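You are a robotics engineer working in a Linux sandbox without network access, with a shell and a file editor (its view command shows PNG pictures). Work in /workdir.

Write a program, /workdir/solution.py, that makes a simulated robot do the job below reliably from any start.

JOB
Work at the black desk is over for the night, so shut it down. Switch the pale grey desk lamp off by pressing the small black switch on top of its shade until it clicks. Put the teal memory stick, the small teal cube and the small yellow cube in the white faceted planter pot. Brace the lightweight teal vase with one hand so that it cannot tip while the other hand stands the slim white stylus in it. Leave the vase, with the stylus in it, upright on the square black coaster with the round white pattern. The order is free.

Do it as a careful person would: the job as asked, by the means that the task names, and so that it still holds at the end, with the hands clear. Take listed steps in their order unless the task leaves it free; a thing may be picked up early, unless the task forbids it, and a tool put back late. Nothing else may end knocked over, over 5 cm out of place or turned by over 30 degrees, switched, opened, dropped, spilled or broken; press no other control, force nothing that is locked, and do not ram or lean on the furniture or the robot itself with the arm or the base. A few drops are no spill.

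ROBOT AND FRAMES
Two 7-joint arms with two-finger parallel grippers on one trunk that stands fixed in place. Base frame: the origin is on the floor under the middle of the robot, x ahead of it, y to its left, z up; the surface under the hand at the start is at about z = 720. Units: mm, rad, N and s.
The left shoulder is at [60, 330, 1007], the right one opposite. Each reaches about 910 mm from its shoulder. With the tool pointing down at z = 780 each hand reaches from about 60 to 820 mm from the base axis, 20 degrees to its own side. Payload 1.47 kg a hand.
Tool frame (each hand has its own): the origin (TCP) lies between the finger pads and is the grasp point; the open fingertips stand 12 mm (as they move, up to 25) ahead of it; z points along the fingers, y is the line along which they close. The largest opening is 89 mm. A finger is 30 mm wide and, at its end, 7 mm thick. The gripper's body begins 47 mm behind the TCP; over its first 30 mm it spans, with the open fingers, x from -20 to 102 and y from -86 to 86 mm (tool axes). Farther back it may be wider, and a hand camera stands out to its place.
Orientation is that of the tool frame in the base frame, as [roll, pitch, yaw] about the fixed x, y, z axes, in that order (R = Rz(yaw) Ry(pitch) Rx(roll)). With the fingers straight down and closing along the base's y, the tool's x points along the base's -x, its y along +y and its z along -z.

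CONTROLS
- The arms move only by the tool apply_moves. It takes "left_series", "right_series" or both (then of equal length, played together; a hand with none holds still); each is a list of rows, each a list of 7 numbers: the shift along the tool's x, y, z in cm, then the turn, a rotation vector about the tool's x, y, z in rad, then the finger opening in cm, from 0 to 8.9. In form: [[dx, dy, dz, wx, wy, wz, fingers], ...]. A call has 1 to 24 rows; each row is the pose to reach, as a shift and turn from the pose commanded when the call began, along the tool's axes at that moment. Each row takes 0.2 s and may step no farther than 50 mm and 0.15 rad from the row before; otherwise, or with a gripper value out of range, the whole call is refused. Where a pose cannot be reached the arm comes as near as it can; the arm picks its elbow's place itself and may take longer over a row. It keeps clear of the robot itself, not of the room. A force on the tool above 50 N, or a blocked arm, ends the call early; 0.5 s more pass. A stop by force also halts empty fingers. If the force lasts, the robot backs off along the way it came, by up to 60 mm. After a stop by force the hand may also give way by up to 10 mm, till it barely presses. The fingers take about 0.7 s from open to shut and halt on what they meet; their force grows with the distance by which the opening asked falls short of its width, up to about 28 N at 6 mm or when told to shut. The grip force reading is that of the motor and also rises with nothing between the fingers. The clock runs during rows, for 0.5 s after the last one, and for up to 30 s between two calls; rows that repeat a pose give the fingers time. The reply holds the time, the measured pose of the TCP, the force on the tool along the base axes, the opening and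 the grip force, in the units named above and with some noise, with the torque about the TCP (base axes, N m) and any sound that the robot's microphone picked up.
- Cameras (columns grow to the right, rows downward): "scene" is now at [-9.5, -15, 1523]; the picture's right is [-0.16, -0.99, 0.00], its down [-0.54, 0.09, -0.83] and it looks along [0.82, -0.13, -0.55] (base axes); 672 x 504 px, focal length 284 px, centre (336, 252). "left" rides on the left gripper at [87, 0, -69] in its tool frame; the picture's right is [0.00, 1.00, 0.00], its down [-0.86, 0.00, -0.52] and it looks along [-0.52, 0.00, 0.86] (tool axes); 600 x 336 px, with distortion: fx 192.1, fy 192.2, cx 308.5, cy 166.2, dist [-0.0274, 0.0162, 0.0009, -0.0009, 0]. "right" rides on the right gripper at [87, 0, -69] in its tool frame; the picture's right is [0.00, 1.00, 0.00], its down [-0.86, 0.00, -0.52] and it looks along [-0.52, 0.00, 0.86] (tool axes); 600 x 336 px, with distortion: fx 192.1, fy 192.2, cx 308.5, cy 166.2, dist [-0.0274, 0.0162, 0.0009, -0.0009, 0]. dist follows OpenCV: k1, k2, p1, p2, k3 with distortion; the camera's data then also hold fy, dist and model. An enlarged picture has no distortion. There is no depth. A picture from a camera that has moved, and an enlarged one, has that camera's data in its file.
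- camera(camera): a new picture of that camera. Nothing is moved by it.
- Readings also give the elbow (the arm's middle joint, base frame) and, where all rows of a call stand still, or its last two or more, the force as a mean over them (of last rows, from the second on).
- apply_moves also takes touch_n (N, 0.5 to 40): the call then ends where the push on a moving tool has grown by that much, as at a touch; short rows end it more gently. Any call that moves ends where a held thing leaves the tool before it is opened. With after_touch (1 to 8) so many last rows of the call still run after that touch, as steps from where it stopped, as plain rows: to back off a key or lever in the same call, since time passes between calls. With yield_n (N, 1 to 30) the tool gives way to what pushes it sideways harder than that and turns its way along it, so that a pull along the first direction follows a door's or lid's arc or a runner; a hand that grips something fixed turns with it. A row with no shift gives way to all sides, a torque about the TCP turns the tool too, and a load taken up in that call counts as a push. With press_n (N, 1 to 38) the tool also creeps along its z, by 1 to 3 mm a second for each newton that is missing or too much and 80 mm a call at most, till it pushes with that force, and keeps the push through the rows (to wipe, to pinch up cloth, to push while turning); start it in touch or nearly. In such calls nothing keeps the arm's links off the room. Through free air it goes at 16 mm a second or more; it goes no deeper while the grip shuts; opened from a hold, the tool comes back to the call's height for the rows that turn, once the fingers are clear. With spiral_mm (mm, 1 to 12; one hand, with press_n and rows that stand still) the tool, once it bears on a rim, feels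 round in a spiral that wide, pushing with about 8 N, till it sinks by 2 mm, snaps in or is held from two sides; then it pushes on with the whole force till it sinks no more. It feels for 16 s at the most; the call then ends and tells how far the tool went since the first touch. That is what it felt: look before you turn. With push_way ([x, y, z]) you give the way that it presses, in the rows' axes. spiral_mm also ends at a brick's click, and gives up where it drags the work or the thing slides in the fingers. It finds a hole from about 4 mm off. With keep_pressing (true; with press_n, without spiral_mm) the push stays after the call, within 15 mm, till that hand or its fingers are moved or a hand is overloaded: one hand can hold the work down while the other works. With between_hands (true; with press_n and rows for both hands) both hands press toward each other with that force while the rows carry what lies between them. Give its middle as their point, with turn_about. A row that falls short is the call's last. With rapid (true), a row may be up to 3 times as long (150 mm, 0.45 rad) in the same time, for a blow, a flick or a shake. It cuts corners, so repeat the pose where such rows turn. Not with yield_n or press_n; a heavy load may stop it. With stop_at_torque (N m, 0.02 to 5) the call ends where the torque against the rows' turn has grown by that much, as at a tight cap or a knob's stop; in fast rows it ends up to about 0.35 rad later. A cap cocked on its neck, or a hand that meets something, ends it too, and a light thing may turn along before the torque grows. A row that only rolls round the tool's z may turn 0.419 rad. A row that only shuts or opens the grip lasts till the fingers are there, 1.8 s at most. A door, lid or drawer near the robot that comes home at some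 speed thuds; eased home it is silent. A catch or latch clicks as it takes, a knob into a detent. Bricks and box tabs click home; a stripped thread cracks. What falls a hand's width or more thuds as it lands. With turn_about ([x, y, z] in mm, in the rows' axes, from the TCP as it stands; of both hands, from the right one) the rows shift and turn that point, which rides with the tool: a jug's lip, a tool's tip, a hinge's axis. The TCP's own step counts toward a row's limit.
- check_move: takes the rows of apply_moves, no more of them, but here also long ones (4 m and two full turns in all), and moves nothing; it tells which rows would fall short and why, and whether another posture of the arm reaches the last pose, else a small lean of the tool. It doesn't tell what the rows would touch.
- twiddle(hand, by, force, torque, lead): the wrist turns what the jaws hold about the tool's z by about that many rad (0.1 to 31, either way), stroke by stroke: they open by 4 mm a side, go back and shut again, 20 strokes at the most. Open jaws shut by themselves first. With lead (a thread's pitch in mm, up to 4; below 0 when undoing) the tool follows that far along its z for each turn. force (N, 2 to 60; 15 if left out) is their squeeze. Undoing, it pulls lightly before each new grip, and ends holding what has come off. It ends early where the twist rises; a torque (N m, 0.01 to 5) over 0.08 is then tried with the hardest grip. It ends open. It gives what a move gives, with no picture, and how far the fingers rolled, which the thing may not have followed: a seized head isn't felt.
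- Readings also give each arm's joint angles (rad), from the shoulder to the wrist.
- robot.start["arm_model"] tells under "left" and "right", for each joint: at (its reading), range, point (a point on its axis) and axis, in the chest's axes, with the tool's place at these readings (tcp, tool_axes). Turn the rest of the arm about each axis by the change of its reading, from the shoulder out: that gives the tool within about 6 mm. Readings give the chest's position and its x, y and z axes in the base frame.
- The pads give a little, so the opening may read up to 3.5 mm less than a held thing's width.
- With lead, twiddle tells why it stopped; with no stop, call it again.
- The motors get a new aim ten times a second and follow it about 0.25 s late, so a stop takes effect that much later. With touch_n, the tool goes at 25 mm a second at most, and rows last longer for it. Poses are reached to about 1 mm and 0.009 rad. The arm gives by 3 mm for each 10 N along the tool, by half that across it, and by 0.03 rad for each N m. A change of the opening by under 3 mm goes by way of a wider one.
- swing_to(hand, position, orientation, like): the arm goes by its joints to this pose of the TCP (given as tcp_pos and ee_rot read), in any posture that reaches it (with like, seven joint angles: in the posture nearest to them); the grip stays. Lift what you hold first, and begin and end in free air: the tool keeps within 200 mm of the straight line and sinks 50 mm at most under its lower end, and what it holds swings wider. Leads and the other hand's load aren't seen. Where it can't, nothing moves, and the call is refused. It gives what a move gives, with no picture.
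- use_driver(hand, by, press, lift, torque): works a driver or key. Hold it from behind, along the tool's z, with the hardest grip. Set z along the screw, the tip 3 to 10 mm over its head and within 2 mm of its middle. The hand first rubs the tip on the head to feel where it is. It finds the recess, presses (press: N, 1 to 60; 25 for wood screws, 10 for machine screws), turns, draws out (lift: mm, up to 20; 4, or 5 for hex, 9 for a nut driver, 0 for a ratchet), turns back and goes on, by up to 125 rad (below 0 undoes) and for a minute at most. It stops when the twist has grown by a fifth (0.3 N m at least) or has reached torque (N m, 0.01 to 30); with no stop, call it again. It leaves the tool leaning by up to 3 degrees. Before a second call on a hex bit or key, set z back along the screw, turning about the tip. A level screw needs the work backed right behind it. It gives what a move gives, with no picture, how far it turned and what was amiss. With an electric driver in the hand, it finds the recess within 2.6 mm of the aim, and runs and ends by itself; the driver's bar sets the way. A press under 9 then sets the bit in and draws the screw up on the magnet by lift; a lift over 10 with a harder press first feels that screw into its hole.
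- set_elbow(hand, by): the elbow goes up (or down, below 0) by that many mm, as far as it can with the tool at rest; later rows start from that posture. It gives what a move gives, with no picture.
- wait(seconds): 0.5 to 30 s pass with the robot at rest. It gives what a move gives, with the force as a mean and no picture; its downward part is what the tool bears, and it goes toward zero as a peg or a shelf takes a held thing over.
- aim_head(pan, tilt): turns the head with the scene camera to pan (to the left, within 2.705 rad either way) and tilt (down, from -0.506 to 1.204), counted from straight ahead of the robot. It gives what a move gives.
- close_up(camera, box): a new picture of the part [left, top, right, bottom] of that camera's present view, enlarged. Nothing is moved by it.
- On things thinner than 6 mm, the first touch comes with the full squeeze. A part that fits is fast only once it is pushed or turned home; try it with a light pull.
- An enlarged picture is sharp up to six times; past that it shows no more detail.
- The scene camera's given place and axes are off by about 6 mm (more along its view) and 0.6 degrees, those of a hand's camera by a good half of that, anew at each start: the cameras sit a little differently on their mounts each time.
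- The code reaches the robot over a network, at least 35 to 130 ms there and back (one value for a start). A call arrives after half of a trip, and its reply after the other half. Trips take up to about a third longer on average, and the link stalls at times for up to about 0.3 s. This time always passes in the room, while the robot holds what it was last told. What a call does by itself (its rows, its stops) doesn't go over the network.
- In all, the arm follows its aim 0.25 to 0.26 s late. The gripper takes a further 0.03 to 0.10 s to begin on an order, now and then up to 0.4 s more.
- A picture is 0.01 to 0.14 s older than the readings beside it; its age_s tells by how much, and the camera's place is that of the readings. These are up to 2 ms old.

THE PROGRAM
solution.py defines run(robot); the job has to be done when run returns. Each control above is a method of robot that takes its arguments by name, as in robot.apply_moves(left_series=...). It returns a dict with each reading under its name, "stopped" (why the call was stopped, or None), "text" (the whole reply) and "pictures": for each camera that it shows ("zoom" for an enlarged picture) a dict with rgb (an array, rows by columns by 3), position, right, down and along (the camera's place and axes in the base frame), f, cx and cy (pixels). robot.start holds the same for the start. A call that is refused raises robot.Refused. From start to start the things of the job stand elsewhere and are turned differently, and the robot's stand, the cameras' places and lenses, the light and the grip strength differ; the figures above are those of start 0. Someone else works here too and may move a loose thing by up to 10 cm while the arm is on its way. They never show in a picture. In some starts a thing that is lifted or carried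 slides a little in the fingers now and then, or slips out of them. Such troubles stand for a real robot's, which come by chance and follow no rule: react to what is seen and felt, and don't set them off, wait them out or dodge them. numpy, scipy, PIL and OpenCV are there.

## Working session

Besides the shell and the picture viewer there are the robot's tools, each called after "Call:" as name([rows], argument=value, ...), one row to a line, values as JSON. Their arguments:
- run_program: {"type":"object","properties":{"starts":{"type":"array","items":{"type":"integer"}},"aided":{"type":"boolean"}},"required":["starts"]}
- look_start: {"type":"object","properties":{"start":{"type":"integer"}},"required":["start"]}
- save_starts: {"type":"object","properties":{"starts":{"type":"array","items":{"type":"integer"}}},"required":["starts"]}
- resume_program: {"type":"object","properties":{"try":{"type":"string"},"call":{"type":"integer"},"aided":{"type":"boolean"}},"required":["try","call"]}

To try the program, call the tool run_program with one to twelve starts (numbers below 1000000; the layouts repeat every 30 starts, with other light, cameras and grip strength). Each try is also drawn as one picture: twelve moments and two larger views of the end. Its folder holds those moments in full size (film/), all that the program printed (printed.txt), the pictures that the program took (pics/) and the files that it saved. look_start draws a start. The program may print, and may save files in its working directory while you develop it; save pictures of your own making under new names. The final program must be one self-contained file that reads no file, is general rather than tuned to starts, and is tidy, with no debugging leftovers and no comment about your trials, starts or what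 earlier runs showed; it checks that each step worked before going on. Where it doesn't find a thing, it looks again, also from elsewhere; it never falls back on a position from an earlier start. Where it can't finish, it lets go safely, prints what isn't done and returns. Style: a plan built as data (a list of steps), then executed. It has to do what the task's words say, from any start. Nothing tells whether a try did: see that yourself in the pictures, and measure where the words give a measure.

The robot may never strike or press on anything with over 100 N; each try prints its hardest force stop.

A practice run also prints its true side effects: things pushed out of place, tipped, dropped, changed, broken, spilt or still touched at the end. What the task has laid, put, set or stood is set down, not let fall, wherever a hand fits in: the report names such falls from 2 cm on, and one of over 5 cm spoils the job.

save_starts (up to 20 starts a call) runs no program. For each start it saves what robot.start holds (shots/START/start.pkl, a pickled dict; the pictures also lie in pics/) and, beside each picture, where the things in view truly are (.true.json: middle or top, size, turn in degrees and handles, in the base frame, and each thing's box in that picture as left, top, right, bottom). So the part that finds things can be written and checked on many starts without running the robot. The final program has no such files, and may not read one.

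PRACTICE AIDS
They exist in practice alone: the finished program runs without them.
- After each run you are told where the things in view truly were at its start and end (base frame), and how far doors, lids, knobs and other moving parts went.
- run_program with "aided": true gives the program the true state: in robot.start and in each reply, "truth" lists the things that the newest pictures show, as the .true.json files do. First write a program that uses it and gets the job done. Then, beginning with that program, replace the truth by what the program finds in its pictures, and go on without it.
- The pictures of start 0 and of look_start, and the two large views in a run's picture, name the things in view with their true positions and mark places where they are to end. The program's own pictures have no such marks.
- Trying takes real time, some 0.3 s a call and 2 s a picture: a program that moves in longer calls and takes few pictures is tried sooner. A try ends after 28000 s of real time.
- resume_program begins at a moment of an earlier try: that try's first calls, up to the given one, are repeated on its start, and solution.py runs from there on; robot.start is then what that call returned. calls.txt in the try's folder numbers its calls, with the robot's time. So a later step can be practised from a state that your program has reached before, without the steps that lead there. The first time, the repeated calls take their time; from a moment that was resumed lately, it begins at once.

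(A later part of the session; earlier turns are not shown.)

```bash
cd /workdir; cat src/25_route.py src/30_room.py src/40_view.py
```

```text
# ---------------------------------------------------------------- finding a way

# A leg leads from one posture to another along a string of tool poses, or by a swing of the elbow (no poses).
Leg = namedtuple("Leg", "begin poses posture")
Route = namedtuple("Route", "cost posture legs index", defaults=[None])
NO_ROUTE = Route(math.inf, None, ())
ONLY_SHIFTS = pose(np.eye(3), np.ones(3)) - np.eye(4)
SHARES = np.linspace(0, 1, 41)[:, None]


class Router:
    """Searches for a route through the space `free` to the start of one of the ways, to be followed in `work`."""

    def __init__(self, free, work, ways, costs, options):
        self.arm, self.free, self.work, self.ways, self.costs = free.arm, free, work, ways, costs
        self.goals = np.array([option.postures[0] for option in options])
        self.goal_costs = np.array([option.cost for option in options])
        self.goal_index = np.array([option.index for option in options])

    def search(self, now):
        """Tries the direct route first, then grows a tree of detours. Gives the best route found."""
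        stages = [Route(0.0, now, ())]
        ideal, best = self.hopes(stages).min(), self.finish(stages, 60)
        for slack in (2.5, 4.5, 8.0, math.inf, math.inf, math.inf):
            if best.cost < ideal + slack:
                break
            stages += self.swivels(stages) + self.branches(stages, 160)
            best = min(best, self.finish(stages, 360), key=cost_of)
        return best

    def hopes(self, stages):
        """What each stage (rows) would cost in all if it led straight on to each goal (columns)."""
        postures = np.array([stage.posture for stage in stages])
        so_far = np.array([stage.cost for stage in stages])
        return 0.6 * so_far[:, None] + effort(postures[:, None], self.goals) + self.goal_costs

    def draw(self, stages, count, spread):
        """Promising pairs of a stage and a goal, drawn by lot."""
        hopes = self.hopes(stages)
        odds = np.exp((hopes.min() - hopes) / spread).ravel()
        chosen, goals = np.divmod(RANDOM.choice(odds.size, count, p=odds / odds.sum()), len(self.goals))
        return [stages[k] for k in chosen], goals

    def sweep(self, begin, end):
        """The tool's poses while the joints go evenly from each posture to its partner."""
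        lines = begin[:, None] + SHARES * (end - begin)[:, None]
        return self.arm.tool_poses(lines.reshape(-1, 7)).reshape(len(begin), -1, 4, 4)

    def travel(self, begin, poses):
        """The cost of following each string of poses (infinite if it is not free), the last posture and its room."""
        gap, strain, postures = self.free.rate(begin, poses[:, ::2], on_desk=False)
        arrival, places = postures[:, -1], poses[:, :, :3, 3]
        room = self.free.clearance(arrival)
        ends = np.minimum(self.free.clearance(begin), room)
        cost = (effort(arrival, begin) + 3 * np.maximum(1 - gap / np.clip(ends, 5, 40), 0) ** 2 + 0.5 * strain
                + np.linalg.norm(np.diff(places, axis=1), axis=2).sum(1) / 1500)
        if self.free.load is not None:
            off_desk = self.free.desk.distance(places * (1, 1, 0) + UP * (DESK_Z - 60))
            cost += np.maximum(off_desk + 40, 0).mean(1) / 25 + (places[..., 2].max(1) - places[:, [0, -1], 2].max(1)) / 100
        cost[(gap < np.minimum(ends - 2, 12)) | (gap <= -10)] = np.inf
        return cost, arrival, room

    def finish(self, stages, count):
        """The best of so many last legs: as the joints would go, or straight, or bowed."""
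        chosen, goals = self.draw(stages, count, 0.8)
        begin, index = np.array([stage.posture for stage in chosen]), self.goal_index[goals]
        poses = self.sweep(begin, self.goals[goals])
        poses[:, -1] = self.ways[index, 0]
        places = poses[:, :, :3, 3]
        straight = places[:, :1] + SHARES * (places[:, -1:] - places[:, :1])
        bows = np.zeros((count, 1, 3))
        bows[1::3] = UP * RANDOM.uniform(10, 120, (len(bows[1::3]), 1, 1))
        bows[30:] += RANDOM.normal(0, 70, bows[30:].shape) * RANDOM.random((count - 30, 1, 1))
        places[0::3], places[1::3] = straight[0::3], straight[1::3]
        places += bows * (4 * SHARES * (1 - SHARES)) ** 0.7
        cost, arrival, room = self.travel(begin, poses)
        gap, strain, _ = self.work.rate(arrival, self.ways[index])
        gap = np.minimum(gap, room)
        cost += [stage.cost for stage in chosen] + self.costs[index] + np.where(gap < LEAST_GAP, np.inf, tightness(gap, strain))
        best = NO_ROUTE
        for k in np.argsort(cost)[:6]:
            if cost[k] + 0.3 < best.cost:
                legs = chosen[k].legs + (Leg(begin[k], poses[k, 1:], arrival[k]),)
                best = min(best, Route(cost[k] + self.doubt(legs), arrival[k], legs, index[k]), key=cost_of)
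        return best

    def doubt(self, legs):
        """What legs cost more where the elbow's course hangs on trifles; infinite if it may then meet something."""
        begin, poses, arrival = map(np.array, zip(*[leg for leg in legs if leg.poses is not None] * 6))
        nudged, _ = self.arm.solve(begin + RANDOM.normal(0, 0.04, begin.shape), self.arm.tool_poses(begin), 4)
        gap, _, postures = self.free.rate(nudged, poses + RANDOM.normal(0, 2, (len(poses), 1, 4, 4)) * ONLY_SHIFTS, False)
        least = np.minimum(np.minimum(self.free.clearance(nudged), self.free.clearance(arrival)), 12) - 10
        return math.inf if (gap < least).any() else 3 * max(np.abs(postures[:, -1] - arrival).max() - 0.15, 0)

    def branches(self, stages, count):
        """New stages in free air: some of the joints go part of the way to a goal, and all stray a little."""
        chosen, goals = self.draw(stages, count, 1.5)
        begin = np.array([stage.posture for stage in chosen])
        shares = np.clip(RANDOM.uniform(-0.5, 1.5, (count, 3)), 0, 1)[:, [0, 0, 0, 0, 1, 1, 2]]
        end = begin + shares * (self.goals[goals] - begin) + RANDOM.normal(0, 0.3, begin.shape)
        poses = self.sweep(begin, np.clip(end, self.arm.low + 0.2, self.arm.high - 0.2))
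        cost, arrival, room = self.travel(begin, poses)
        return [Route(stage.cost + cost[k] + 0.3, arrival[k], stage.legs + (Leg(begin[k], poses[k, 1:], arrival[k]),))
                for k, stage in enumerate(chosen) if np.isfinite(cost[k]) and room[k] > 20]

    def swivels(self, stages):
        """New stages that the elbow can swing to, in short swings and well clear of everything."""
        found = []
        for stage in {id(stage): stage for stage in self.draw(stages, 8, 1.0)[0]}.values():
            for side in (-1, 1):
                way, legs = self.arm.swivels(stage.posture, side), stage.legs
                gaps = np.minimum.accumulate(self.free.clearance(way))
                for posture in way[:max(0, np.count_nonzero(gaps >= np.clip(gaps[0] - 1, 12, 25)) - 1)][5::5]:
                    legs += (Leg(None, None, posture),)
                    found.append(Route(stage.cost + 0.6 + 0.25 * (len(legs) - len(stage.legs)), posture, legs))
        return found


# ---------------------------------------------------------------- the room

# The furniture, with some margin, in the desk's own frame: origin under its front right corner,
# x towards the wall, y to the left. Where that frame lies is measured from the pictures.
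DESK_TOP = block((0, 800), (0, 1700), (600, DESK_Z))
FURNITURE = {
    "wall": block((790, 900), (-1500, 2000), (0, 2400)),
    "bench": block((25, 800), (-1600, -92), (0, 1075)),
    "things on the bench": block((70, 800), (-1600, -120), (1000, 1112)),
    "printer": block((190, 800), (-1600, -260), (1000, 1650)),
    "print head": block((400, 620), (-300, -100), (1230, 1650)),
    "jug": block((30, 300), (-700, -400), (1000, 1300)),
    "duster": rod((430, -55, 600), (430, -55, 1060), 60),
    "laptop": block((242, 504), (364, 738), (932, 966), yaw=-12, pitch=-25),
    "laptop stand": block((320, 560), (388, 696), (700, 925), yaw=-12),
    "laptop lid": block((458, 500), (340, 716), (990, 1265), yaw=-12),
    "monitor": block((400, 700), (680, 1400), (700, 1450)),
    "keyboard": block((290, 520), (780, 1400), (700, 765)),
    "mouse": rod((182, 606, 700), (182, 606, 772), 65),
    "speaker": block((433, 623), (52, 224), (700, 982), yaw=-12),
    "modem": block((520, 760), (240, 340), (700, 1030), yaw=-12),
    "lamp shade": rod((545, 190, 1240), (497, 164, 1354), 100),
    "lamp cap": rod((497, 164, 1354), (466, 148, 1427), 45),
    "lamp arm": rod((520, 120, 1405), (780, 20, 1170), 35),
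}
UNEVEN = [block((10, 80), (25, 70), (700, 728)), block((76, 266), (435, 680), (700, 723), yaw=-11)]
# The laptop's lead lies across the desk and then rises to the laptop; its true course is traced in the pictures.
LEAD_RADIUS, LEAD_GIVE = 2.0, 20.0
LEAD = beads(8, (0, 323, 722), (160, 335, 722), (205, 337, 735), (280, 338, 815), (352, 344, 958))[:, :3]
PAD_PLACE, PAD_YAW = np.array([171.0, 557.0, DESK_Z]), radians(-101.2)
WORK_AREA = np.array([(x, y, DESK_Z) for x in (-20, 260, 540) for y in (-10, 300, 610)])
SEARCH_POINTS = np.array([(x, y, DESK_Z) for x, y in ((330, 240), (120, 330), (120, 120), (330, 110), (100, 480))])
SWITCH_PLACE, SWITCH_AXIS = np.array([470.0, 148.0, 1423.0]), unit([0.36, 0.21, -0.91])
LAMPLIT_WALL, UNLIT_WALL = (np.array([(795, y, z) for y in range(-30, 400, 10) for z in range(low, low + 120, 10)])
                            for low in (1150, 1380))


# ---------------------------------------------------------------- the things of the job

CUBE_EDGE, STYLUS_HALF, STYLUS_RADIUS = 22.0, 83.0, 4.5
PLANTER_HEIGHT, VASE_HEIGHT, COASTER_HEIGHT = 65.0, 120.0, 4.0
VASE_PROFILE = [(0, 30), (10, 36.5), (20, 41), (30, 44), (42, 45.5), (55, 44), (70, 40), (85, 34), (100, 27), (120, 19)]

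# Each thing's own frame stands on the desk under its middle. `sides` is how often it repeats in one turn.
Kind = namedtuple("Kind", "sides solids")
KINDS = {
    "teal cube": Kind(4, [block((-11, 11), (-11, 11), (0, CUBE_EDGE))]),
    "yellow cube": Kind(4, [block((-11, 11), (-11, 11), (0, CUBE_EDGE))]),
    "memory stick": Kind(2, [block((-26.5, 26.5), (-9, 9), (0, 8))]),
    "stylus": Kind(2, [block((-STYLUS_HALF, STYLUS_HALF), (-STYLUS_RADIUS, STYLUS_RADIUS), (0, 2 * STYLUS_RADIUS))]),
    "planter": Kind(360, [rod((0, 0, 0), (0, 0, PLANTER_HEIGHT), 44)]),
    "vase": Kind(360, [rod((0, 0, 0), (0, 0, z), r) for z, r in ((70, 45), (95, 37), (VASE_HEIGHT, 27))]),
    "coaster": Kind(360, [block((-50, 50), (-50, 50), (0, COASTER_HEIGHT))]),
}
TALL = ("vase", "planter")
BULKY = (*TALL, "coaster")
STYLUS_IN_VASE = rod((0, 0, VASE_HEIGHT), (0, 0, 172), 22)


class Thing:
    def __init__(self, name, foot, yaw=0.0):
        self.name, self.foot, self.yaw = name, np.array(foot, float), yaw
        self.frame = pose(about(UP, yaw), foot)

    def solids(self):
        return [solid.moved(self.frame) for solid in KINDS[self.name].solids]

    def change_since(self, before):
        """The least motion that brings the thing from where it was to where it is."""
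        turn = wrapped(self.yaw - before.yaw, 2 * math.pi / KINDS[self.name].sides)
        return pose(about(UP, turn), self.foot) @ pose(np.eye(3), -before.foot)


# ---------------------------------------------------------------- pictures

# How strongly a pixel has each tint; a step of one is a clear difference.
TINTS = {
    "teal": lambda r, g, b: 7 * (np.minimum(g, b) - r) / (np.maximum(g, b) + 40),
    "yellow": lambda r, g, b: 7 * np.maximum(np.minimum(2 * g - r - b, 2 * (r - b)), 0) / (r + 40),
    "orange": lambda r, g, b: 6 * (r - b) / (r + 40),
    "white": lambda r, g, b: 4 * np.log(np.minimum(np.minimum(r, g), b) + 25),
    "light": lambda r, g, b: 4 * np.log((r + g + b) / 3 + 25),
    "black": lambda r, g, b: -6 * np.log((r + g + b) / 3 + 5),
}


class View:
    """A picture, freed of distortion, with its camera's data; `offset` corrects the camera's place."""

    def __init__(self, picture, offset=0.0):
        self.rgb = np.asarray(picture["rgb"], np.float32)
        self.position = np.array(picture["position"], float) + offset
        self.axes = np.array([picture["right"], picture["down"], picture["along"]], float)
        self.focal = np.array([picture["f"], picture.get("fy", picture["f"])])
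        self.centre = np.array([picture["cx"], picture["cy"]]) - 0.5
        self.size = np.array(self.rgb.shape[1::-1])
        self.shown = np.ones(self.rgb.shape[:2], np.float32)
        self.tints = {}
        if picture.get("dist") is not None:
            lens = np.array([[self.focal[0], 0, self.centre[0]], [0, self.focal[1], self.centre[1]], [0, 0, 1]])
            self.rgb, self.shown = (cv2.undistort(layer, lens, np.array(picture["dist"], float))
                                    for layer in (self.rgb, self.shown))

    def pixels(self, points):
        local = (np.asarray(points, float) - self.position) @ self.axes.T
        return local[..., :2] / np.maximum(local[..., 2:], 1) * self.focal + self.centre

    def ray(self, pixel):
        return unit(np.append((pixel - self.centre) / self.focal, 1) @ self.axes)

    def scale(self, point):
        """Pixels to the millimetre at a point."""
        return self.focal[0] / max((point - self.position) @ self.axes[2], 30)

    def box(self, points):
        """The part of the picture that holds the points, as close_up takes it."""
        pixels = self.pixels(points)
        corners = np.clip([np.floor(pixels.min(0)), np.ceil(pixels.max(0))], 0, self.size)
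        return [int(value) for value in corners.ravel()]

    def tint(self, name, blur=0.7):
        if (name, blur) not in self.tints:
            plain = TINTS[name](*np.moveaxis(cv2.GaussianBlur(self.rgb, (0, 0), 0.5), -1, 0))
            self.tints[name, blur] = cv2.GaussianBlur(plain, (0, 0), blur)
        return self.tints[name, blur]

    def read(self, layer, pixels):
        """A layer's values at these pixels; NaN where the picture does not show them."""
        where = np.clip(pixels, -9, 9999).reshape(-1, pixels.shape[-2], 2).astype(np.float32)
        values, shown = (cv2.remap(one, where, None, cv2.INTER_LINEAR) for one in (layer, self.shown))
        return np.where(shown > 0.99, values, np.nan).reshape(pixels.shape[:-1])

    def without(self, *clouds):
        """The same view, less what the hull of each cloud of points covers."""
        view = copy.copy(self)
        view.shown = self.shown.copy()
        for cloud in clouds:
            hull = cv2.convexHull(np.clip(self.pixels(cloud), -9999, 9999).round().astype(np.int32))
            cv2.fillConvexPoly(view.shown, hull, 0.0)
        return view


def meeting_point(sightings):
    """Where two of the sight lines (origin, direction) meet at a fair angle, or None."""
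    for (a, u), (b, v) in itertools.combinations(sightings[::-1], 2):
        if u @ v < math.cos(radians(18)):
            s, t = np.linalg.lstsq(np.column_stack([u, -v]), b - a, rcond=None)[0]
            if math.dist(a + s * u, b + t * v) < 4:
                return (a + s * u + b + t * v) / 2
    return None
```

```bash
cd /workdir; cat src/45_finding.py src/50_body.py
```

```text
# ---------------------------------------------------------------- how things look

def corners(x, y, z):
    return np.array(list(itertools.product(x, y, z)), float)


def hoops(profile, sides=20):
    """The corners of a turned shape, from its (height, radius) pairs."""
    return np.array([r * heading(2 * math.pi * k / sides) + z * UP for z, r in profile for k in range(sides)])


def rounded(half_x, half_y, radius, z):
    return (corners((radius - half_x, half_x - radius), (radius - half_y, half_y - radius), (z,))[:, None]
            + hoops([(0, radius)], 12)).reshape(-1, 3)


def slab(level, length, width, half):
    """The blob that lies within `half` of a rectangle with these half sides."""
    off = lambda along, across: np.hypot(np.maximum(np.abs(along) - length, 0), np.maximum(np.abs(across) - width, 0))
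    return Blob(level, math.hypot(length, width), half, off, np.arange(0, 180, min(57 * half / length, 15)) if length else [0])


def off_ring(along, across, radius):
    return np.abs(np.hypot(along, across) - radius)


def off_coaster_pattern(along, across):
    return np.minimum(off_ring(along, across, 27.9), np.abs(np.maximum(np.abs(along), np.abs(across)) - 42.6))


# A mark is the outline of some corners: a patch of its tint, a hole in it, or a thin line of it.
Mark = namedtuple("Mark", "form tint corners weight", defaults=[1.0])
# A blob is a thing's rough plan at some level: what lies within `half` of a figure that reaches so far from its
# middle. off(along, across) is the distance from the figure, and `yaws` are the figure's turns to try (degrees).
Blob = namedtuple("Blob", "level reach half off yaws")
# `turns` are the yaws to try, `slack` how far the blob may lie from the thing, and `least` the match that counts
# as found. `guises` holds the marks for each way that the thing may lie.
Look = namedtuple("Look", "blob turns slack least guises")

CUBE = corners((-11, 11), (-11, 11), (0, CUBE_EDGE))
VASE = hoops(VASE_PROFILE)
PLANTER = hoops([(0, 28.5), (33, 44), (PLANTER_HEIGHT, 38.8)], 7)
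STYLUS = hoops([(-STYLUS_HALF, 1), (15 - STYLUS_HALF, STYLUS_RADIUS), (STYLUS_HALF, STYLUS_RADIUS)], 8)[:, ::-1]
# The pointed and the blunt end of the stylus, each from its tip along z.
STYLUS_ENDS = [[Mark("patch", "white", hoops([(0, tip), (taper, STYLUS_RADIUS), (45, STYLUS_RADIUS)], 8))]
               for tip, taper in ((1, 15), (3.5, 1.5))]
SWITCH_MARKS = [Mark("hole", "light", corners((-4.5, 4.5), (-4.5, 4.5), (0, 4)) @ rod(0 * UP, SWITCH_AXIS, 1).rotation.T)]
# The sunk screws at the pivots of the wide open fingers, in the tool frame.
FINGER_SCREWS = [Mark("patch", "black", hoops([(0, 4.8)], 16)[:, ::-1] + (13.3, y, -33.7)) for y in (-56.1, 56.1)]
STICK_GUISES = [[Mark("patch", "teal", corners((-26.5 * end, 14.2 * end), *body)),
                 Mark("patch", "white", corners((14.2 * end, 26.5 * end), *plug), 0.4)]
                for body, plug in ((((-9.2, 9.2), (2, 5)), ((-5.5, 5.5), (2, 6))), (((-4, 4), (2, 17)), ((-2, 2), (3, 15))))
                for end in (1, -1)]
VASE_MOUTH = Mark("hole", "light", hoops([(VASE_HEIGHT, 12.7)]), 0.5)
COASTER_RING = Mark("line", "white", hoops([(COASTER_HEIGHT, 27.9)], 32))
COASTER_BORDER = Mark("line", "white", rounded(42.6, 42.6, 6.5, COASTER_HEIGHT))
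COASTER_BLOB = Blob(COASTER_HEIGHT, 60, 1.5, off_coaster_pattern, range(0, 90, 3))
LOOKS = {
    "planter": Look(Blob(PLANTER_HEIGHT, 35, 3, lambda u, v: off_ring(u, v, 35), [0.0]), range(0, 50, 10), 6, 0.55, [[
        Mark("patch", "white", PLANTER), Mark("line", "white", hoops([(PLANTER_HEIGHT, 36.8)], 7))]]),
    "vase": Look(slab(50, 0, 0, 42), (0,), 12, 0.5, [[Mark("patch", "teal", VASE), VASE_MOUTH]]),
    "coaster": Look(COASTER_BLOB, (-1, 0, 1), 3, 0.42, [[COASTER_RING, COASTER_BORDER]]),
    "covered coaster": Look(COASTER_BLOB, (-1, 0, 1), 4, 0.45, [[COASTER_BORDER]]),
    "teal cube": Look(slab(11, 0, 0, 10), range(0, 90, 15), 5, 0.6, [[Mark("patch", "teal", CUBE)]]),
    "yellow cube": Look(slab(11, 0, 0, 10), range(0, 90, 15), 5, 0.5, [[Mark("patch", "yellow", CUBE)]]),
    "memory stick": Look(slab(4, 12, 0, 7), (-10, 0, 10), 8, 0.6, STICK_GUISES),
    "stylus": Look(slab(4, 78, 0, 3.5), (-1, 0, 1), 4, 0.75,
                   [[Mark("patch", "white", STYLUS * (end, 1, 1) + STYLUS_RADIUS * UP)] for end in (1, -1)]),
    "mouse pad": Look(slab(2, 102, 75, 20), (-5, 0, 5), 16, 0.7, [[Mark("patch", "orange", rounded(122.5, 95, 12, 2))]]),
}


# ---------------------------------------------------------------- finding things

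COMPASS = np.array([heading(angle)[:2] for angle in np.radians(np.arange(1, 360, 7.5))])


def outlines(pixels, count=64):
    """Points spread evenly round the hull of each set of pixels (n, m, 2), and the outward normals there."""
    rows = np.arange(len(pixels))[:, None]
    hull = pixels[rows, (pixels @ COMPASS.T).argmax(1)]
    hull = np.concatenate([hull, hull[:, :1]], axis=1)
    along = np.cumsum(np.linalg.norm(np.diff(hull, axis=1, prepend=hull[:, :1]), axis=2) + 1e-6, axis=1)
    along = (along / along[:, -1:] + 2 * rows).ravel()
    points, ahead = (np.stack([np.interp((np.arange(count) + share) / count + 2 * rows, along, hull[..., k].ravel())
                               for k in (0, 1)], axis=-1) for share in (0.49, 0.51))
    return points, unit(ahead - points + 1e-12)[..., ::-1] * (1, -1)


def match(view, marks, frames, reach=1.5):
    """How well the marks fit the picture, up to 1, at each of the frames; `reach` is the fit's slack in pixels."""
    total = 0.0
    for form, tint, points, weight in marks:
        on, outward = outlines(view.pixels(points @ frames[:, :3, :3].transpose(0, 2, 1) + frames[:, None, :3, 3]))
        layer, step = view.tint(tint, reach / 2), outward * (reach + (form == "line"))
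        inner, outer = view.read(layer, on - step), view.read(layer, on + step)
        if form == "line":
            contrast = 1.5 * (view.read(layer, on) - np.maximum(inner, outer) / 2 - (inner + outer) / 4)
        else:
            contrast = inner - outer if form == "patch" else outer - inner
        seen = np.mean(np.isfinite(contrast), axis=1)
        total += weight * np.nansum(np.tanh(contrast), axis=1) / contrast.shape[1] / np.maximum(0.3 + 0.7 * seen, 0.6)
    return total / sum(mark.weight for mark in marks)


def settle(view, marks, frames_at, guesses, steps, slack):
    """Slides the marks from the best of the guesses to where they fit best; gives the match and the settings.

    frames_at turns rows of settings into frames; `steps` are the settings' changes for about a millimetre."""
    guesses = np.array(guesses, float)
    moves = np.array(list(itertools.product(*[(0, -step, step) if step else (0,) for step in steps])))
    scale = view.scale(frames_at(guesses)[0, :3, 3])
    stride = slack / 2
    guesses = guesses[np.argsort(-match(view, marks, frames_at(guesses), max(round(slack * scale / 2), 1.5)))[:6]]
    tries = (guesses[:, None] + stride * moves).reshape(-1, len(steps))
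    for _ in range(40):
        reach = max(round(stride * scale * 1.5) / 1.5, 1.5)
        scores = match(view, marks, frames_at(tries), reach)
        if scores.argmax() == 0:
            if stride < 0.3:
                break
            stride /= 2
        tries = tries[scores.argmax()] + stride * moves
    return scores.max(), tries[0]


def best_fit(fits):
    return max(fits, key=lambda fit: fit[0], default=(0.0, None))


def frames_of(turns, places):
    """A frame for each row of rotation vectors and of places."""
    frames = np.tile(np.eye(4), (len(places), 1, 1))
    frames[:, :3, :3], frames[:, :3, 3] = Rotation.from_rotvec(turns).as_matrix(), places
    return frames


def standing_frames(settings):
    """Frames on the desk from rows of x, y, yaw and seeming size, which takes up a camera's error along its view."""
    frames = frames_of(settings[:, 2:3] * UP, settings[:, :3] * (1, 1, 0) + DESK_Z * UP)
    frames[:, :3, :3] *= np.clip(settings[:, 3], 0.93, 1.07)[:, None, None]
    return frames


def blob_places(view, look, middle, radius, allowed, count=4):
    """The likeliest places (x, y, yaw) of a thing within so far of `middle`, by its rough plan."""
    level, reach, half, off_figure, yaws = look.blob
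    cell, rim = max(half / 5, 1.5), max(half / 2, 4)
    extent = math.ceil((reach + half + 1.5 * rim) / cell)
    offsets = np.arange(-extent - radius // cell, extent + radius // cell + 1) * cell
    plan = at_height(middle, DESK_Z + level) + np.stack(np.meshgrid(offsets, offsets, [0], indexing="ij"), axis=-1)[:, :, 0]
    layer = view.read(view.tint(look.guises[0][0].tint), view.pixels(plan))
    if np.isnan(layer).all():
        return []
    layer = np.nan_to_num(layer, nan=np.nanpercentile(layer, 30)).astype(np.float32)
    u, v = np.mgrid[-extent:extent + 1, -extent:extent + 1] * cell
    yaws, responses = np.radians(yaws), []
    for yaw in yaws:
        off = off_figure(u * math.cos(yaw) + v * math.sin(yaw), v * math.cos(yaw) - u * math.sin(yaw))
        inner, outer = off <= half, np.abs(off - half - rim) <= rim / 2
        responses.append(cv2.filter2D(layer, -1, (inner / inner.sum() - outer / outer.sum()).astype(np.float32)))
    best = np.max(responses, axis=0)[extent:-extent, extent:-extent]
    i, j = np.nonzero(best == ndimage.maximum_filter(best, size=int((half + 10) / cell) * 2 + 1))
    order = np.argsort(-best[i, j])[:60]
    i, j = i[order] + extent, j[order] + extent
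    good = allowed(plan[i, j])
    return [(*plan[a, b, :2], yaws[np.argmax([one[a, b] for one in responses])]) for a, b in zip(i[good], j[good])][:count]


def dimness(view, points):
    """How much darker the picture is at the points than at its palest; this tells the grey lead from the stylus."""
    layer = view.tint("white")
    values = view.read(layer, view.pixels(points))
    return max(np.percentile(layer, 97) - np.nanmedian(values), 0) if np.isfinite(values).any() else 0.0


def fit_thing(view, name, place):
    """Fits a thing's marks near a rough place (x, y, yaw); gives the match and the thing."""
    look = LOOKS[name]
    guesses = [(*place[:2], place[2] + radians(turn), 1.0) for turn in look.turns]
    steps = (1, 1, (len(look.turns) > 1) / np.abs(look.guises[0][-1].corners[:, 0]).max(), 0.012 * (name in BULKY))
    score, (x, y, yaw, _) = best_fit(settle(view, marks, standing_frames, guesses, steps, look.slack) for marks in look.guises)
    thing = Thing(name, (x, y, DESK_Z), yaw)
    if name == "stylus":
        score -= 0.3 * dimness(view, carry(thing.frame, beads(STYLUS_RADIUS, (-60, 0, 5), (60, 0, 5))[:, :3]))
    return score, thing


def find_thing(view, name, middle, radius, allowed):
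    """The best fit of a thing within so far of `middle`, at places that are allowed; gives the match and the thing."""
    return best_fit(fit_thing(view, name, place) for place in blob_places(view, LOOKS[name], middle, radius, allowed))


def trace_lead(view, lead, across, slack, watched=True):
    """The lead's points, moved sideways to the smooth course on which the picture shows a thin line.

    Points that are not `watched` are not looked for and only follow the others."""
    shifts = np.arange(-slack, slack + 1.0)
    points = lead[:, None] + shifts[:, None] * across
    pixels, layer = view.pixels(points), view.tint("light", 0.4)
    step = view.pixels(points + across) - pixels
    side = unit(step) * np.clip(3.5 * np.linalg.norm(step, axis=2, keepdims=True), 2.5, 9)
    on, left, right = (view.read(layer, pixels + k * side) for k in (0, -1, 1))
    line = np.maximum(on - np.maximum(left, right), (np.minimum(left, right) - on) / 1.5)
    costs = 0.003 * np.abs(shifts) - np.nan_to_num(np.tanh(3 * np.maximum(line, 0))) * np.reshape(watched, (-1, 1))
    total, origins = costs[-1] + np.abs(shifts) / 10, []
    for row in costs[-2::-1]:
        choices = total + 0.025 * (shifts[:, None] - shifts) ** 2
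        origins.append(choices.argmin(1))
        total = row + choices.min(1)
    course = [total.argmin()]
    for origin in origins[::-1]:
        course.append(origin[course[-1]])
    return points[np.arange(len(lead)), course]


# ---------------------------------------------------------------- moving

TRAVEL_OPENING = 40.0
OTHER = {"left": "right", "right": "left"}


class Body:
    """The robot with its newest readings, and motions that keep clear of what is known of the room."""

    def __init__(self, robot):
        self.robot, self.readings = robot, dict(robot.start)
        self.arms = {hand: Arm(hand, robot.start) for hand in ("left", "right")}
        self.openings = {hand: WIDE_OPEN for hand in self.arms}
        self.loads = {hand: None for hand in self.arms}
        self.desk_frame, self.lead, self.lead_give = np.eye(4), LEAD, LEAD_GIVE
        self.things, self.at_rest = {}, False
        # The small things that left the hand at their vessel, and those of them that were then seen in it.
        self.offered, self.stowed = set(), set()

    def call(self, name, **arguments):
        try:
            reply = getattr(self.robot, name)(**arguments)
        except self.robot.Refused as refusal:
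            raise Setback(f"{name} was refused: {refusal}") from refusal
        self.readings.update(reply)
        return reply

    def tool(self, hand):
        rotation = Rotation.from_euler("xyz", self.readings[hand + "_ee_rot"]).as_matrix()
        return pose(rotation, self.readings[hand + "_tcp_pos"])

    def joints(self, hand):
        return np.array(self.readings[hand + "_joint angles"])

    def width(self, hand):
        return self.readings[hand + "_opening"]

    def in_room(self, solids):
        return [solid.moved(self.desk_frame) for solid in solids]

    def obstacles(self, without=()):
        solids = TRUNK + self.in_room(solid for name, solid in FURNITURE.items() if name not in without)
        solids += [solid for name, thing in self.things.items() if name not in without for solid in thing.solids()]
        if "stylus" in self.offered and "vase" in self.things and "vase" not in without:
            solids.append(STYLUS_IN_VASE.moved(self.things["vase"].frame))
        return solids

    def space(self, hand, opening=None, without=(), other_at=None):
        """The hand's surroundings, less the named things; the other arm stands as now, or at all of other_at."""
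        other = OTHER[hand]
        postures = [self.joints(other)] if other_at is None else other_at
        balls = [self.arms[other].balls(posture[None], self.width(other), None if k else self.loads[other])
                 for k, posture in enumerate(postures)]
        other_balls = np.vstack([middles[0] for middles, _ in balls]), np.concatenate([radii for _, radii in balls])
        hanging = self.lead[self.lead[:, 2] > DESK_Z + 14]
        knots = hanging[np.linspace(0, len(hanging) - 1, 5).astype(int)]
        return Space(self.arms[hand], opening or max(self.width(hand), self.openings[hand]), self.loads[hand],
                     DESK_TOP.moved(self.desk_frame), self.obstacles(without), other_balls,
                     [rod(a, b, 2 * LEAD_RADIUS) for a, b in zip(knots, knots[1:])], self.lead_give)

    def fits(self, hand, space, way):
        """Whether the arm, from the posture that it has now, can follow the way."""
        return space.rate(self.joints(hand)[None], np.array([[self.tool(hand), *way[1:]]]), leap=1.3)[0][0] > LEAST_GAP - 6

    def reach(self, hand, ways, costs=0.0, work=None):
        """Chooses one of the tool ways, goes to its first pose, and gives its index.

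        The ways are judged in the space `work`, the route there among all that is known."""
        if self.openings[hand] > TRAVEL_OPENING + 10:
            self.grip(hand, TRAVEL_OPENING)
        ways, costs, work = np.array(ways), np.zeros(len(ways)) + costs, work or self.space(hand)
        options = work.rank(self.joints(hand), ways, costs)
        if not options:
            raise NoRoom(f"the {hand} arm has no room for it")
        for _ in range(4):
            now = self.joints(hand)
            route = Router(self.space(hand).excuse(now), work, ways, costs, options).search(now)
            if route is NO_ROUTE:
                break
            if all(self.follow(hand, leg) for leg in route.legs[:-1]):
                self.follow(hand, route.legs[-1])
                if self.fits(hand, work, ways[route.index]):
                    return route.index
        raise NoRoom(f"the {hand} arm finds no free way")

    def follow(self, hand, leg):
        """Goes one leg of a route, and tells whether the arm has come to stand as foreseen."""
        if leg.poses is None:
            self.call("swing_to", hand=hand, position=list(self.readings[hand + "_tcp_pos"]),
                      orientation=list(self.readings[hand + "_ee_rot"]), like=leg.posture.tolist())
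        else:
            self.move(hand, *leg.poses)
        return np.abs(self.joints(hand) - leg.posture).max() < 0.25

    def play(self, hand, poses, **options):
        """One row for each pose, in as few calls as may be; ends at the first stop."""
        self.at_rest = False
        for k in range(0, len(poses), 24):
            back = np.linalg.inv(self.tool(hand))
            rows = [[*(step[:3, 3] / 10).tolist(), *Rotation.from_matrix(step[:3, :3]).as_rotvec().tolist(),
                     self.openings[hand] / 10] for step in back @ np.array(poses[k:k + 24])]
            reply = self.call("apply_moves", **{hand + "_series": rows}, **options)
            if reply["stopped"]:
                break
        return reply

    def glide(self, hand, *goals, pace=40.0, **options):
        """Moves evenly through the goals, at most `pace` mm a row, and gives the reply."""
        keys = [self.tool(hand), *goals]
        lengths = [max(distance / pace, angle / 0.13, 1e-6) for distance, angle in map(span, keys, keys[1:])]
        marks = np.concatenate([[0], np.cumsum(lengths)])
        rows = np.interp(np.linspace(0, marks[-1], math.ceil(marks[-1]) + 1)[1:], marks, np.arange(len(keys)))
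        legs = np.minimum(rows.astype(int), len(goals) - 1)
        return self.play(hand, [blend(keys[k], keys[k + 1], [r - k])[0] for k, r in zip(legs, rows)], **options)

    def move(self, hand, *goals, pace=40.0):
        """A glide that has to arrive."""
        reply = self.glide(hand, *goals, pace=pace)
        distance, angle = span(self.tool(hand), goals[-1])
        if reply["stopped"] or distance > 8 or angle > 0.06:
            raise Setback(f"the {hand} hand did not arrive: {reply['stopped']}")

    def grip(self, hand, opening):
        self.openings[hand] = float(np.clip(opening, 0, WIDE_OPEN))
        self.play(hand, [self.tool(hand)])
        return self.width(hand)
```

```bash
cd /workdir; cat src/55_watcher.py
```

```text
# ---------------------------------------------------------------- looking

Hold = namedtuple("Hold", "name frame least")
STRAY = 130.0


def silhouette(name, foot, with_stylus=False):
    """Clouds of points whose hulls cover a tall thing in any picture."""
    clouds = [(VASE if name == "vase" else hoops([(0, 30), (33, 44), (PLANTER_HEIGHT, 39)])) * 1.05 + foot]
    return clouds + [hoops([(VASE_HEIGHT, 13), (170, 26)]) + foot] * with_stylus


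class Watcher(Body):
    """What the robot learns from its cameras."""

    def __init__(self, robot):
        super().__init__(robot)
        self.held = {hand: None for hand in self.arms}
        self.head = View(robot.start["pictures"]["scene"])
        self.camera_errors = {camera: np.zeros(3) for camera in ("scene", "left", "right")}
        self.lamp_off, self.last_coaster = False, None

    def look(self, hand):
        picture = self.call("camera", camera=hand)["pictures"][hand]
        return View(picture, self.tool(hand)[:3, :3] @ self.camera_errors[hand])

    def look_closely(self, points):
        """An enlarged picture of these points from the head's camera."""
        picture = self.call("close_up", camera="scene", box=self.head.box(points))["pictures"]["zoom"]
        return View(picture, self.camera_errors["scene"])

    def turn_head(self, pan, tilt):
        self.call("aim_head", pan=float(pan), tilt=float(tilt))
        self.head = View(self.call("camera", camera="scene")["pictures"]["scene"])

    def calibrate(self, hand):
        """Learns how far the hand's camera is off from where its picture shows the fingers' screws."""
        if self.width(hand) < WIDE_OPEN - 1:
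            self.grip(hand, WIDE_OPEN)
        view, tool = self.look(hand), self.tool(hand)
        guesses = np.mgrid[-9:10:1.5, -9:10:1.5, -12:13:2].reshape(3, -1).T @ view.axes @ tool[:3, :3]
        score, shift = settle(view, FINGER_SCREWS, lambda shifts: tool @ frames_of(0 * shifts, shifts), guesses, (1, 1, 1), 1)
        if score > 0.85:
            self.camera_errors[hand] -= shift

    # ---- the desk and the lamp

    def place_desk(self, view, middle, radius):
        """Sets the desk's frame by the orange mouse pad; tells whether the picture shows that."""
        score, pad = find_thing(view, "mouse pad", middle, radius, lambda points: points[:, 0] > -200)
        if score < LOOKS["mouse pad"].least:
            return False
        turn = about(UP, wrapped(pad.yaw - PAD_YAW, math.pi))
        self.move_desk(pose(turn, pad.foot - turn @ PAD_PLACE))
        return True

    def move_desk(self, frame):
        self.desk_frame, self.lead = frame, carry(frame, LEAD)

    def get_ready(self):
        self.calibrate("left")
        self.calibrate("right")
        self.find_desk()

    def find_desk(self):
        """Finds the desk, looking round if need be, and leaves the head aimed at the work."""
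        pans = [0.0, -0.7, 0.7]
        while not self.place_desk(self.head, (450, 0), 650):
            if not pans:
                raise Setback("the desk is not to be seen")
            self.turn_head(pans.pop(0), 0.75)
        sight = carry(self.desk_frame, WORK_AREA).mean(0) - self.head.position
        self.turn_head(math.atan2(sight[1], sight[0]), math.atan2(-sight[2], math.hypot(*sight[:2])))
        pad = carry(self.desk_frame, PAD_PLACE)
        self.place_desk(self.look_closely(pad + hoops([(0, 200)])), pad, 50)

    def align_desk(self, switch):
        """Corrects the desk's frame and the head's camera by where the hand's camera has found the switch."""
        shift = at_height(switch - carry(self.desk_frame, SWITCH_PLACE), 0)
        self.move_desk(shifted(self.desk_frame, shift))
        self.camera_errors["scene"] += shift

    def sight_switch(self, view):
        """The sight line to the lamp's switch in a list, which is empty if the picture does not show it."""
        guess = carry(self.desk_frame, SWITCH_PLACE)
        plane = np.linalg.svd([guess - view.position])[2][1:]
        frames = lambda shifts: np.array([pose(self.desk_frame[:3, :3], place) for place in guess + shifts @ plane])
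        guesses = np.mgrid[-30:31:2, -30:31:2].reshape(2, -1).T
        score, shift = settle(view, SWITCH_MARKS, frames, guesses, (1, 1), 2)
        return [(view.position, unit(guess + shift @ plane - view.position))] * bool(score > 0.7)

    def lamp_glow(self):
        """How bright the wall behind the lamp is, against the wall higher up."""
        view = self.look("right")
        lit, unlit = (np.nanmean(view.read(view.rgb.mean(2), view.pixels(carry(self.desk_frame, wall))))
                      for wall in (LAMPLIT_WALL, UNLIT_WALL))
        return lit / unlit

    # ---- the things on the desk

    def in_sight(self, view, points):
        """Which of the points lie over the desk, with no furniture between them and the camera."""
        lines = points[:, None] + np.linspace(0, 0.9, 40)[:, None] * (view.position - points)[:, None]
        on_desk = carry(np.linalg.inv(self.desk_frame), points)[:, :2].min(1) > -10
        return on_desk & (gap_to(self.in_room(FURNITURE.values()), lines).min(1) > -15)

    def less_tall_things(self, view, but=None):
        """The view without what the vase and the planter cover, and so without what is in them."""
        return view.without(*(cloud for name in TALL if name != but and name in self.things for cloud in
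                              silhouette(name, self.things[name].foot, name == "vase" and "stylus" in self.offered)))

    def less_all_things(self, view):
        solids = [solid for name, thing in self.things.items() if name not in TALL for solid in thing.solids()]
        return self.less_tall_things(view).without(*(
            solid.middle + corners(*[(-1, 1)] * 3) * solid.half @ solid.rotation.T for solid in solids))

    def seek(self, view, name, middle, radius, avoid=()):
        """Looks for one thing in a picture, not at the places to avoid; gives the match and the thing, or None."""
        def allowed(points):
            return self.in_sight(view, points) & [all(apart(point, other) > 18 for other in avoid) for point in points]

        view = view if name == "vase" else self.less_tall_things(view, but=name)
        score, thing = find_thing(view, name, middle, radius, allowed)
        return score, thing if score >= LOOKS[name].least + 0.12 * (name in self.stowed) else None

    def seek_covered_coaster(self, view, last):
        """Looks for the coaster's border round the vase's foot; at its last place, a little of that is enough."""
        view, foot = self.less_tall_things(view), self.things["vase"].foot
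        score, thing = fit_thing(view, "covered coaster", (*last.foot[:2], last.yaw))
        stayed = apart(thing.foot, last.foot) < 10 and apart(foot, last.foot) < 100
        score, thing = best_fit([((score + 0.3) * stayed, last),
                                 find_thing(view, "covered coaster", foot, 90, lambda points: self.in_sight(view, points))])
        if score >= LOOKS["covered coaster"].least:
            self.things["coaster"] = Thing("coaster", thing.foot, thing.yaw)

    def take_in(self, view, names, middle, radius):
        """Notes where on the desk the picture shows the named things."""
        scores = {}
        for name in (name for name in (*BULKY, "stylus", "yellow cube", "teal cube", "memory stick") if name in names):
            scores[name], thing = self.seek(view, name, middle, radius)
            if thing:
                self.things[name] = thing
            else:
                del scores[name]
        teal = sorted({"teal cube", "memory stick"} & set(scores), key=scores.get)
        if len(teal) == 2 and apart(*(self.things[name].foot for name in teal)) < 18:
            _, self.things[teal[0]] = self.seek(view, teal[0], middle, radius, [self.things[teal[1]].foot])
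            if not self.things[teal[0]]:
                del self.things[teal[0]], scores[teal[0]]
        self.stowed -= set(scores)
        self.offered -= set(scores)

    def survey(self):
        """Finds everything on the desk afresh with the head's camera."""
        area = carry(self.desk_frame, WORK_AREA)
        view = self.look_closely(np.vstack([area, area + UP * VASE_HEIGHT]))
        self.last_coaster, self.things = self.things.get("coaster", self.last_coaster), {}
        self.take_in(view, KINDS, area.mean(0), 310)
        if "vase" in self.things and "coaster" not in self.things and self.last_coaster:
            self.seek_covered_coaster(view, self.last_coaster)
        if "vase" in self.things and "stylus" in self.offered - self.stowed and self.seen_in_vase(view):
            self.stowed.add("stylus")
        self.lead = trace_lead(self.less_all_things(view), carry(self.desk_frame, LEAD), self.desk_frame[:3, 1], 70)

    def scan(self, hand, names):
        self.take_in(self.look(hand), names, self.tool(hand)[:3, 3], 260)

    def glance(self, hand, name):
        """Looks for a thing from near by, and notes what else is plainly no longer where it was. Gives it or None."""
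        view = self.look(hand)
        held = [hold.name for hold in self.held.values() if hold]
        for other in (other for other in TALL if other in self.things and other not in (name, *held)):
            score, thing = self.seek(view, other, self.things[other].foot, STRAY)
            if score > 0.7 and apart(thing.foot, self.things[other].foot) > 12:
                self.things[other] = thing
        _, thing = self.seek(view, name, self.things[name].foot, STRAY)
        self.things[name] = thing or self.things[name]
        if name not in BULKY:
            near = (self.lead[:, 2] < DESK_Z + 12) & (gap_to(self.things[name].solids(), self.lead) < 50)
            self.lead = trace_lead(self.less_all_things(view), self.lead, self.desk_frame[:3, 1], 12, near)
        return thing

    def spot(self, hand, name):
        """Finds a thing again from near by."""
        if not self.glance(hand, name):
            raise Setback(f"the {name} is not where it was")
        return self.things[name]

    def seen_in_planter(self, name):
        """Whether the right hand's camera sees the thing's tint in the planter's mouth."""
        view, foot = self.look("right"), self.things["planter"].foot
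        inside = foot + hoops(itertools.product((30, 55), range(2, 28, 2)), 24)
        tint = view.read(view.tint(LOOKS[name].guises[0][0].tint), view.pixels(inside))
        rim = view.read(view.tint(LOOKS[name].guises[0][0].tint), view.pixels(foot + hoops([(PLANTER_HEIGHT, 32)])))
        return np.mean(tint > np.nanmedian(rim) + 0.8) > 0.12

    # ---- the stylus at the vase

    def sight_mouth(self, view):
        """Where the middle of the vase's mouth is."""
        guesses = [(*self.things["vase"].foot[:2] + shift, 0, 1) for shift in np.mgrid[-12:13:4, -12:13:4].reshape(2, -1).T]
        score, (x, y, _, _) = settle(view, [VASE_MOUTH], standing_frames, guesses, (1, 1, 0, 0.02), 3)
        return at_height((x, y) if score > 0.4 else self.things["vase"].foot, DESK_Z + VASE_HEIGHT)

    def sight_stylus(self, tip, down):
        """The vase's mouth, and the held stylus's tip and direction in the right tool's frame, by the left camera."""
        view, tool = self.look("left"), self.tool("right")
        grip = tip - down * ((tip - tip_reach(2 * STYLUS_RADIUS) * UP) @ down)

        def frames(settings):
            """From rows of the stylus's tilt in the fingers, its length below them, and a shift across them."""
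            turns = Rotation.from_rotvec(settings[:, :1] * (0, 1, 0))
            upright = Rotation.from_matrix(rod(down, 0 * down, 1).rotation)
            return tool @ frames_of((turns * upright).as_rotvec(), grip + turns.apply(down) * settings[:, 1:2]
                                    + turns.apply(np.cross(down, (0, 1, 0))) * settings[:, 2:])

        guesses = list(itertools.product(np.arange(-0.4, 0.41, 0.02), math.dist(tip, grip) + np.arange(-15, 21, 5), [0]))
        score, settings = best_fit(settle(view, marks, frames, guesses, (0.007, 1, 1), 3) for marks in STYLUS_ENDS)
        if score > 0.62:
            end = np.linalg.inv(tool) @ frames(settings[None])[0]
            tip, down = end[:3, 3], -end[:3, 2]
        return self.sight_mouth(view), tip, down

    def seen_in_vase(self, view):
        """Whether the picture shows the end of the stylus standing out of the vase's mouth."""
        foot = self.things["vase"].foot

        def frames(settings):
            """From rows of where the stylus passes the mouth and how it leans."""
            leans = unit(np.column_stack([np.clip(settings[:, 2:], -0.35, 0.35), np.ones(len(settings))]))
            mouths = foot + np.column_stack([np.clip(settings[:, :2], -14, 14), np.full(len(settings), VASE_HEIGHT)])
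            return frames_of(np.cross(UP, leans), mouths + 45 * leans) @ np.diag([1, -1, -1, 1])

        guesses = list(itertools.product(*[range(-12, 13, 4)] * 2, *[(-0.25, -0.12, 0, 0.12, 0.25)] * 2))
        return settle(view, STYLUS_ENDS[1], frames, guesses, (1, 1, 0.03, 0.03), 3)[0] > 0.6
```

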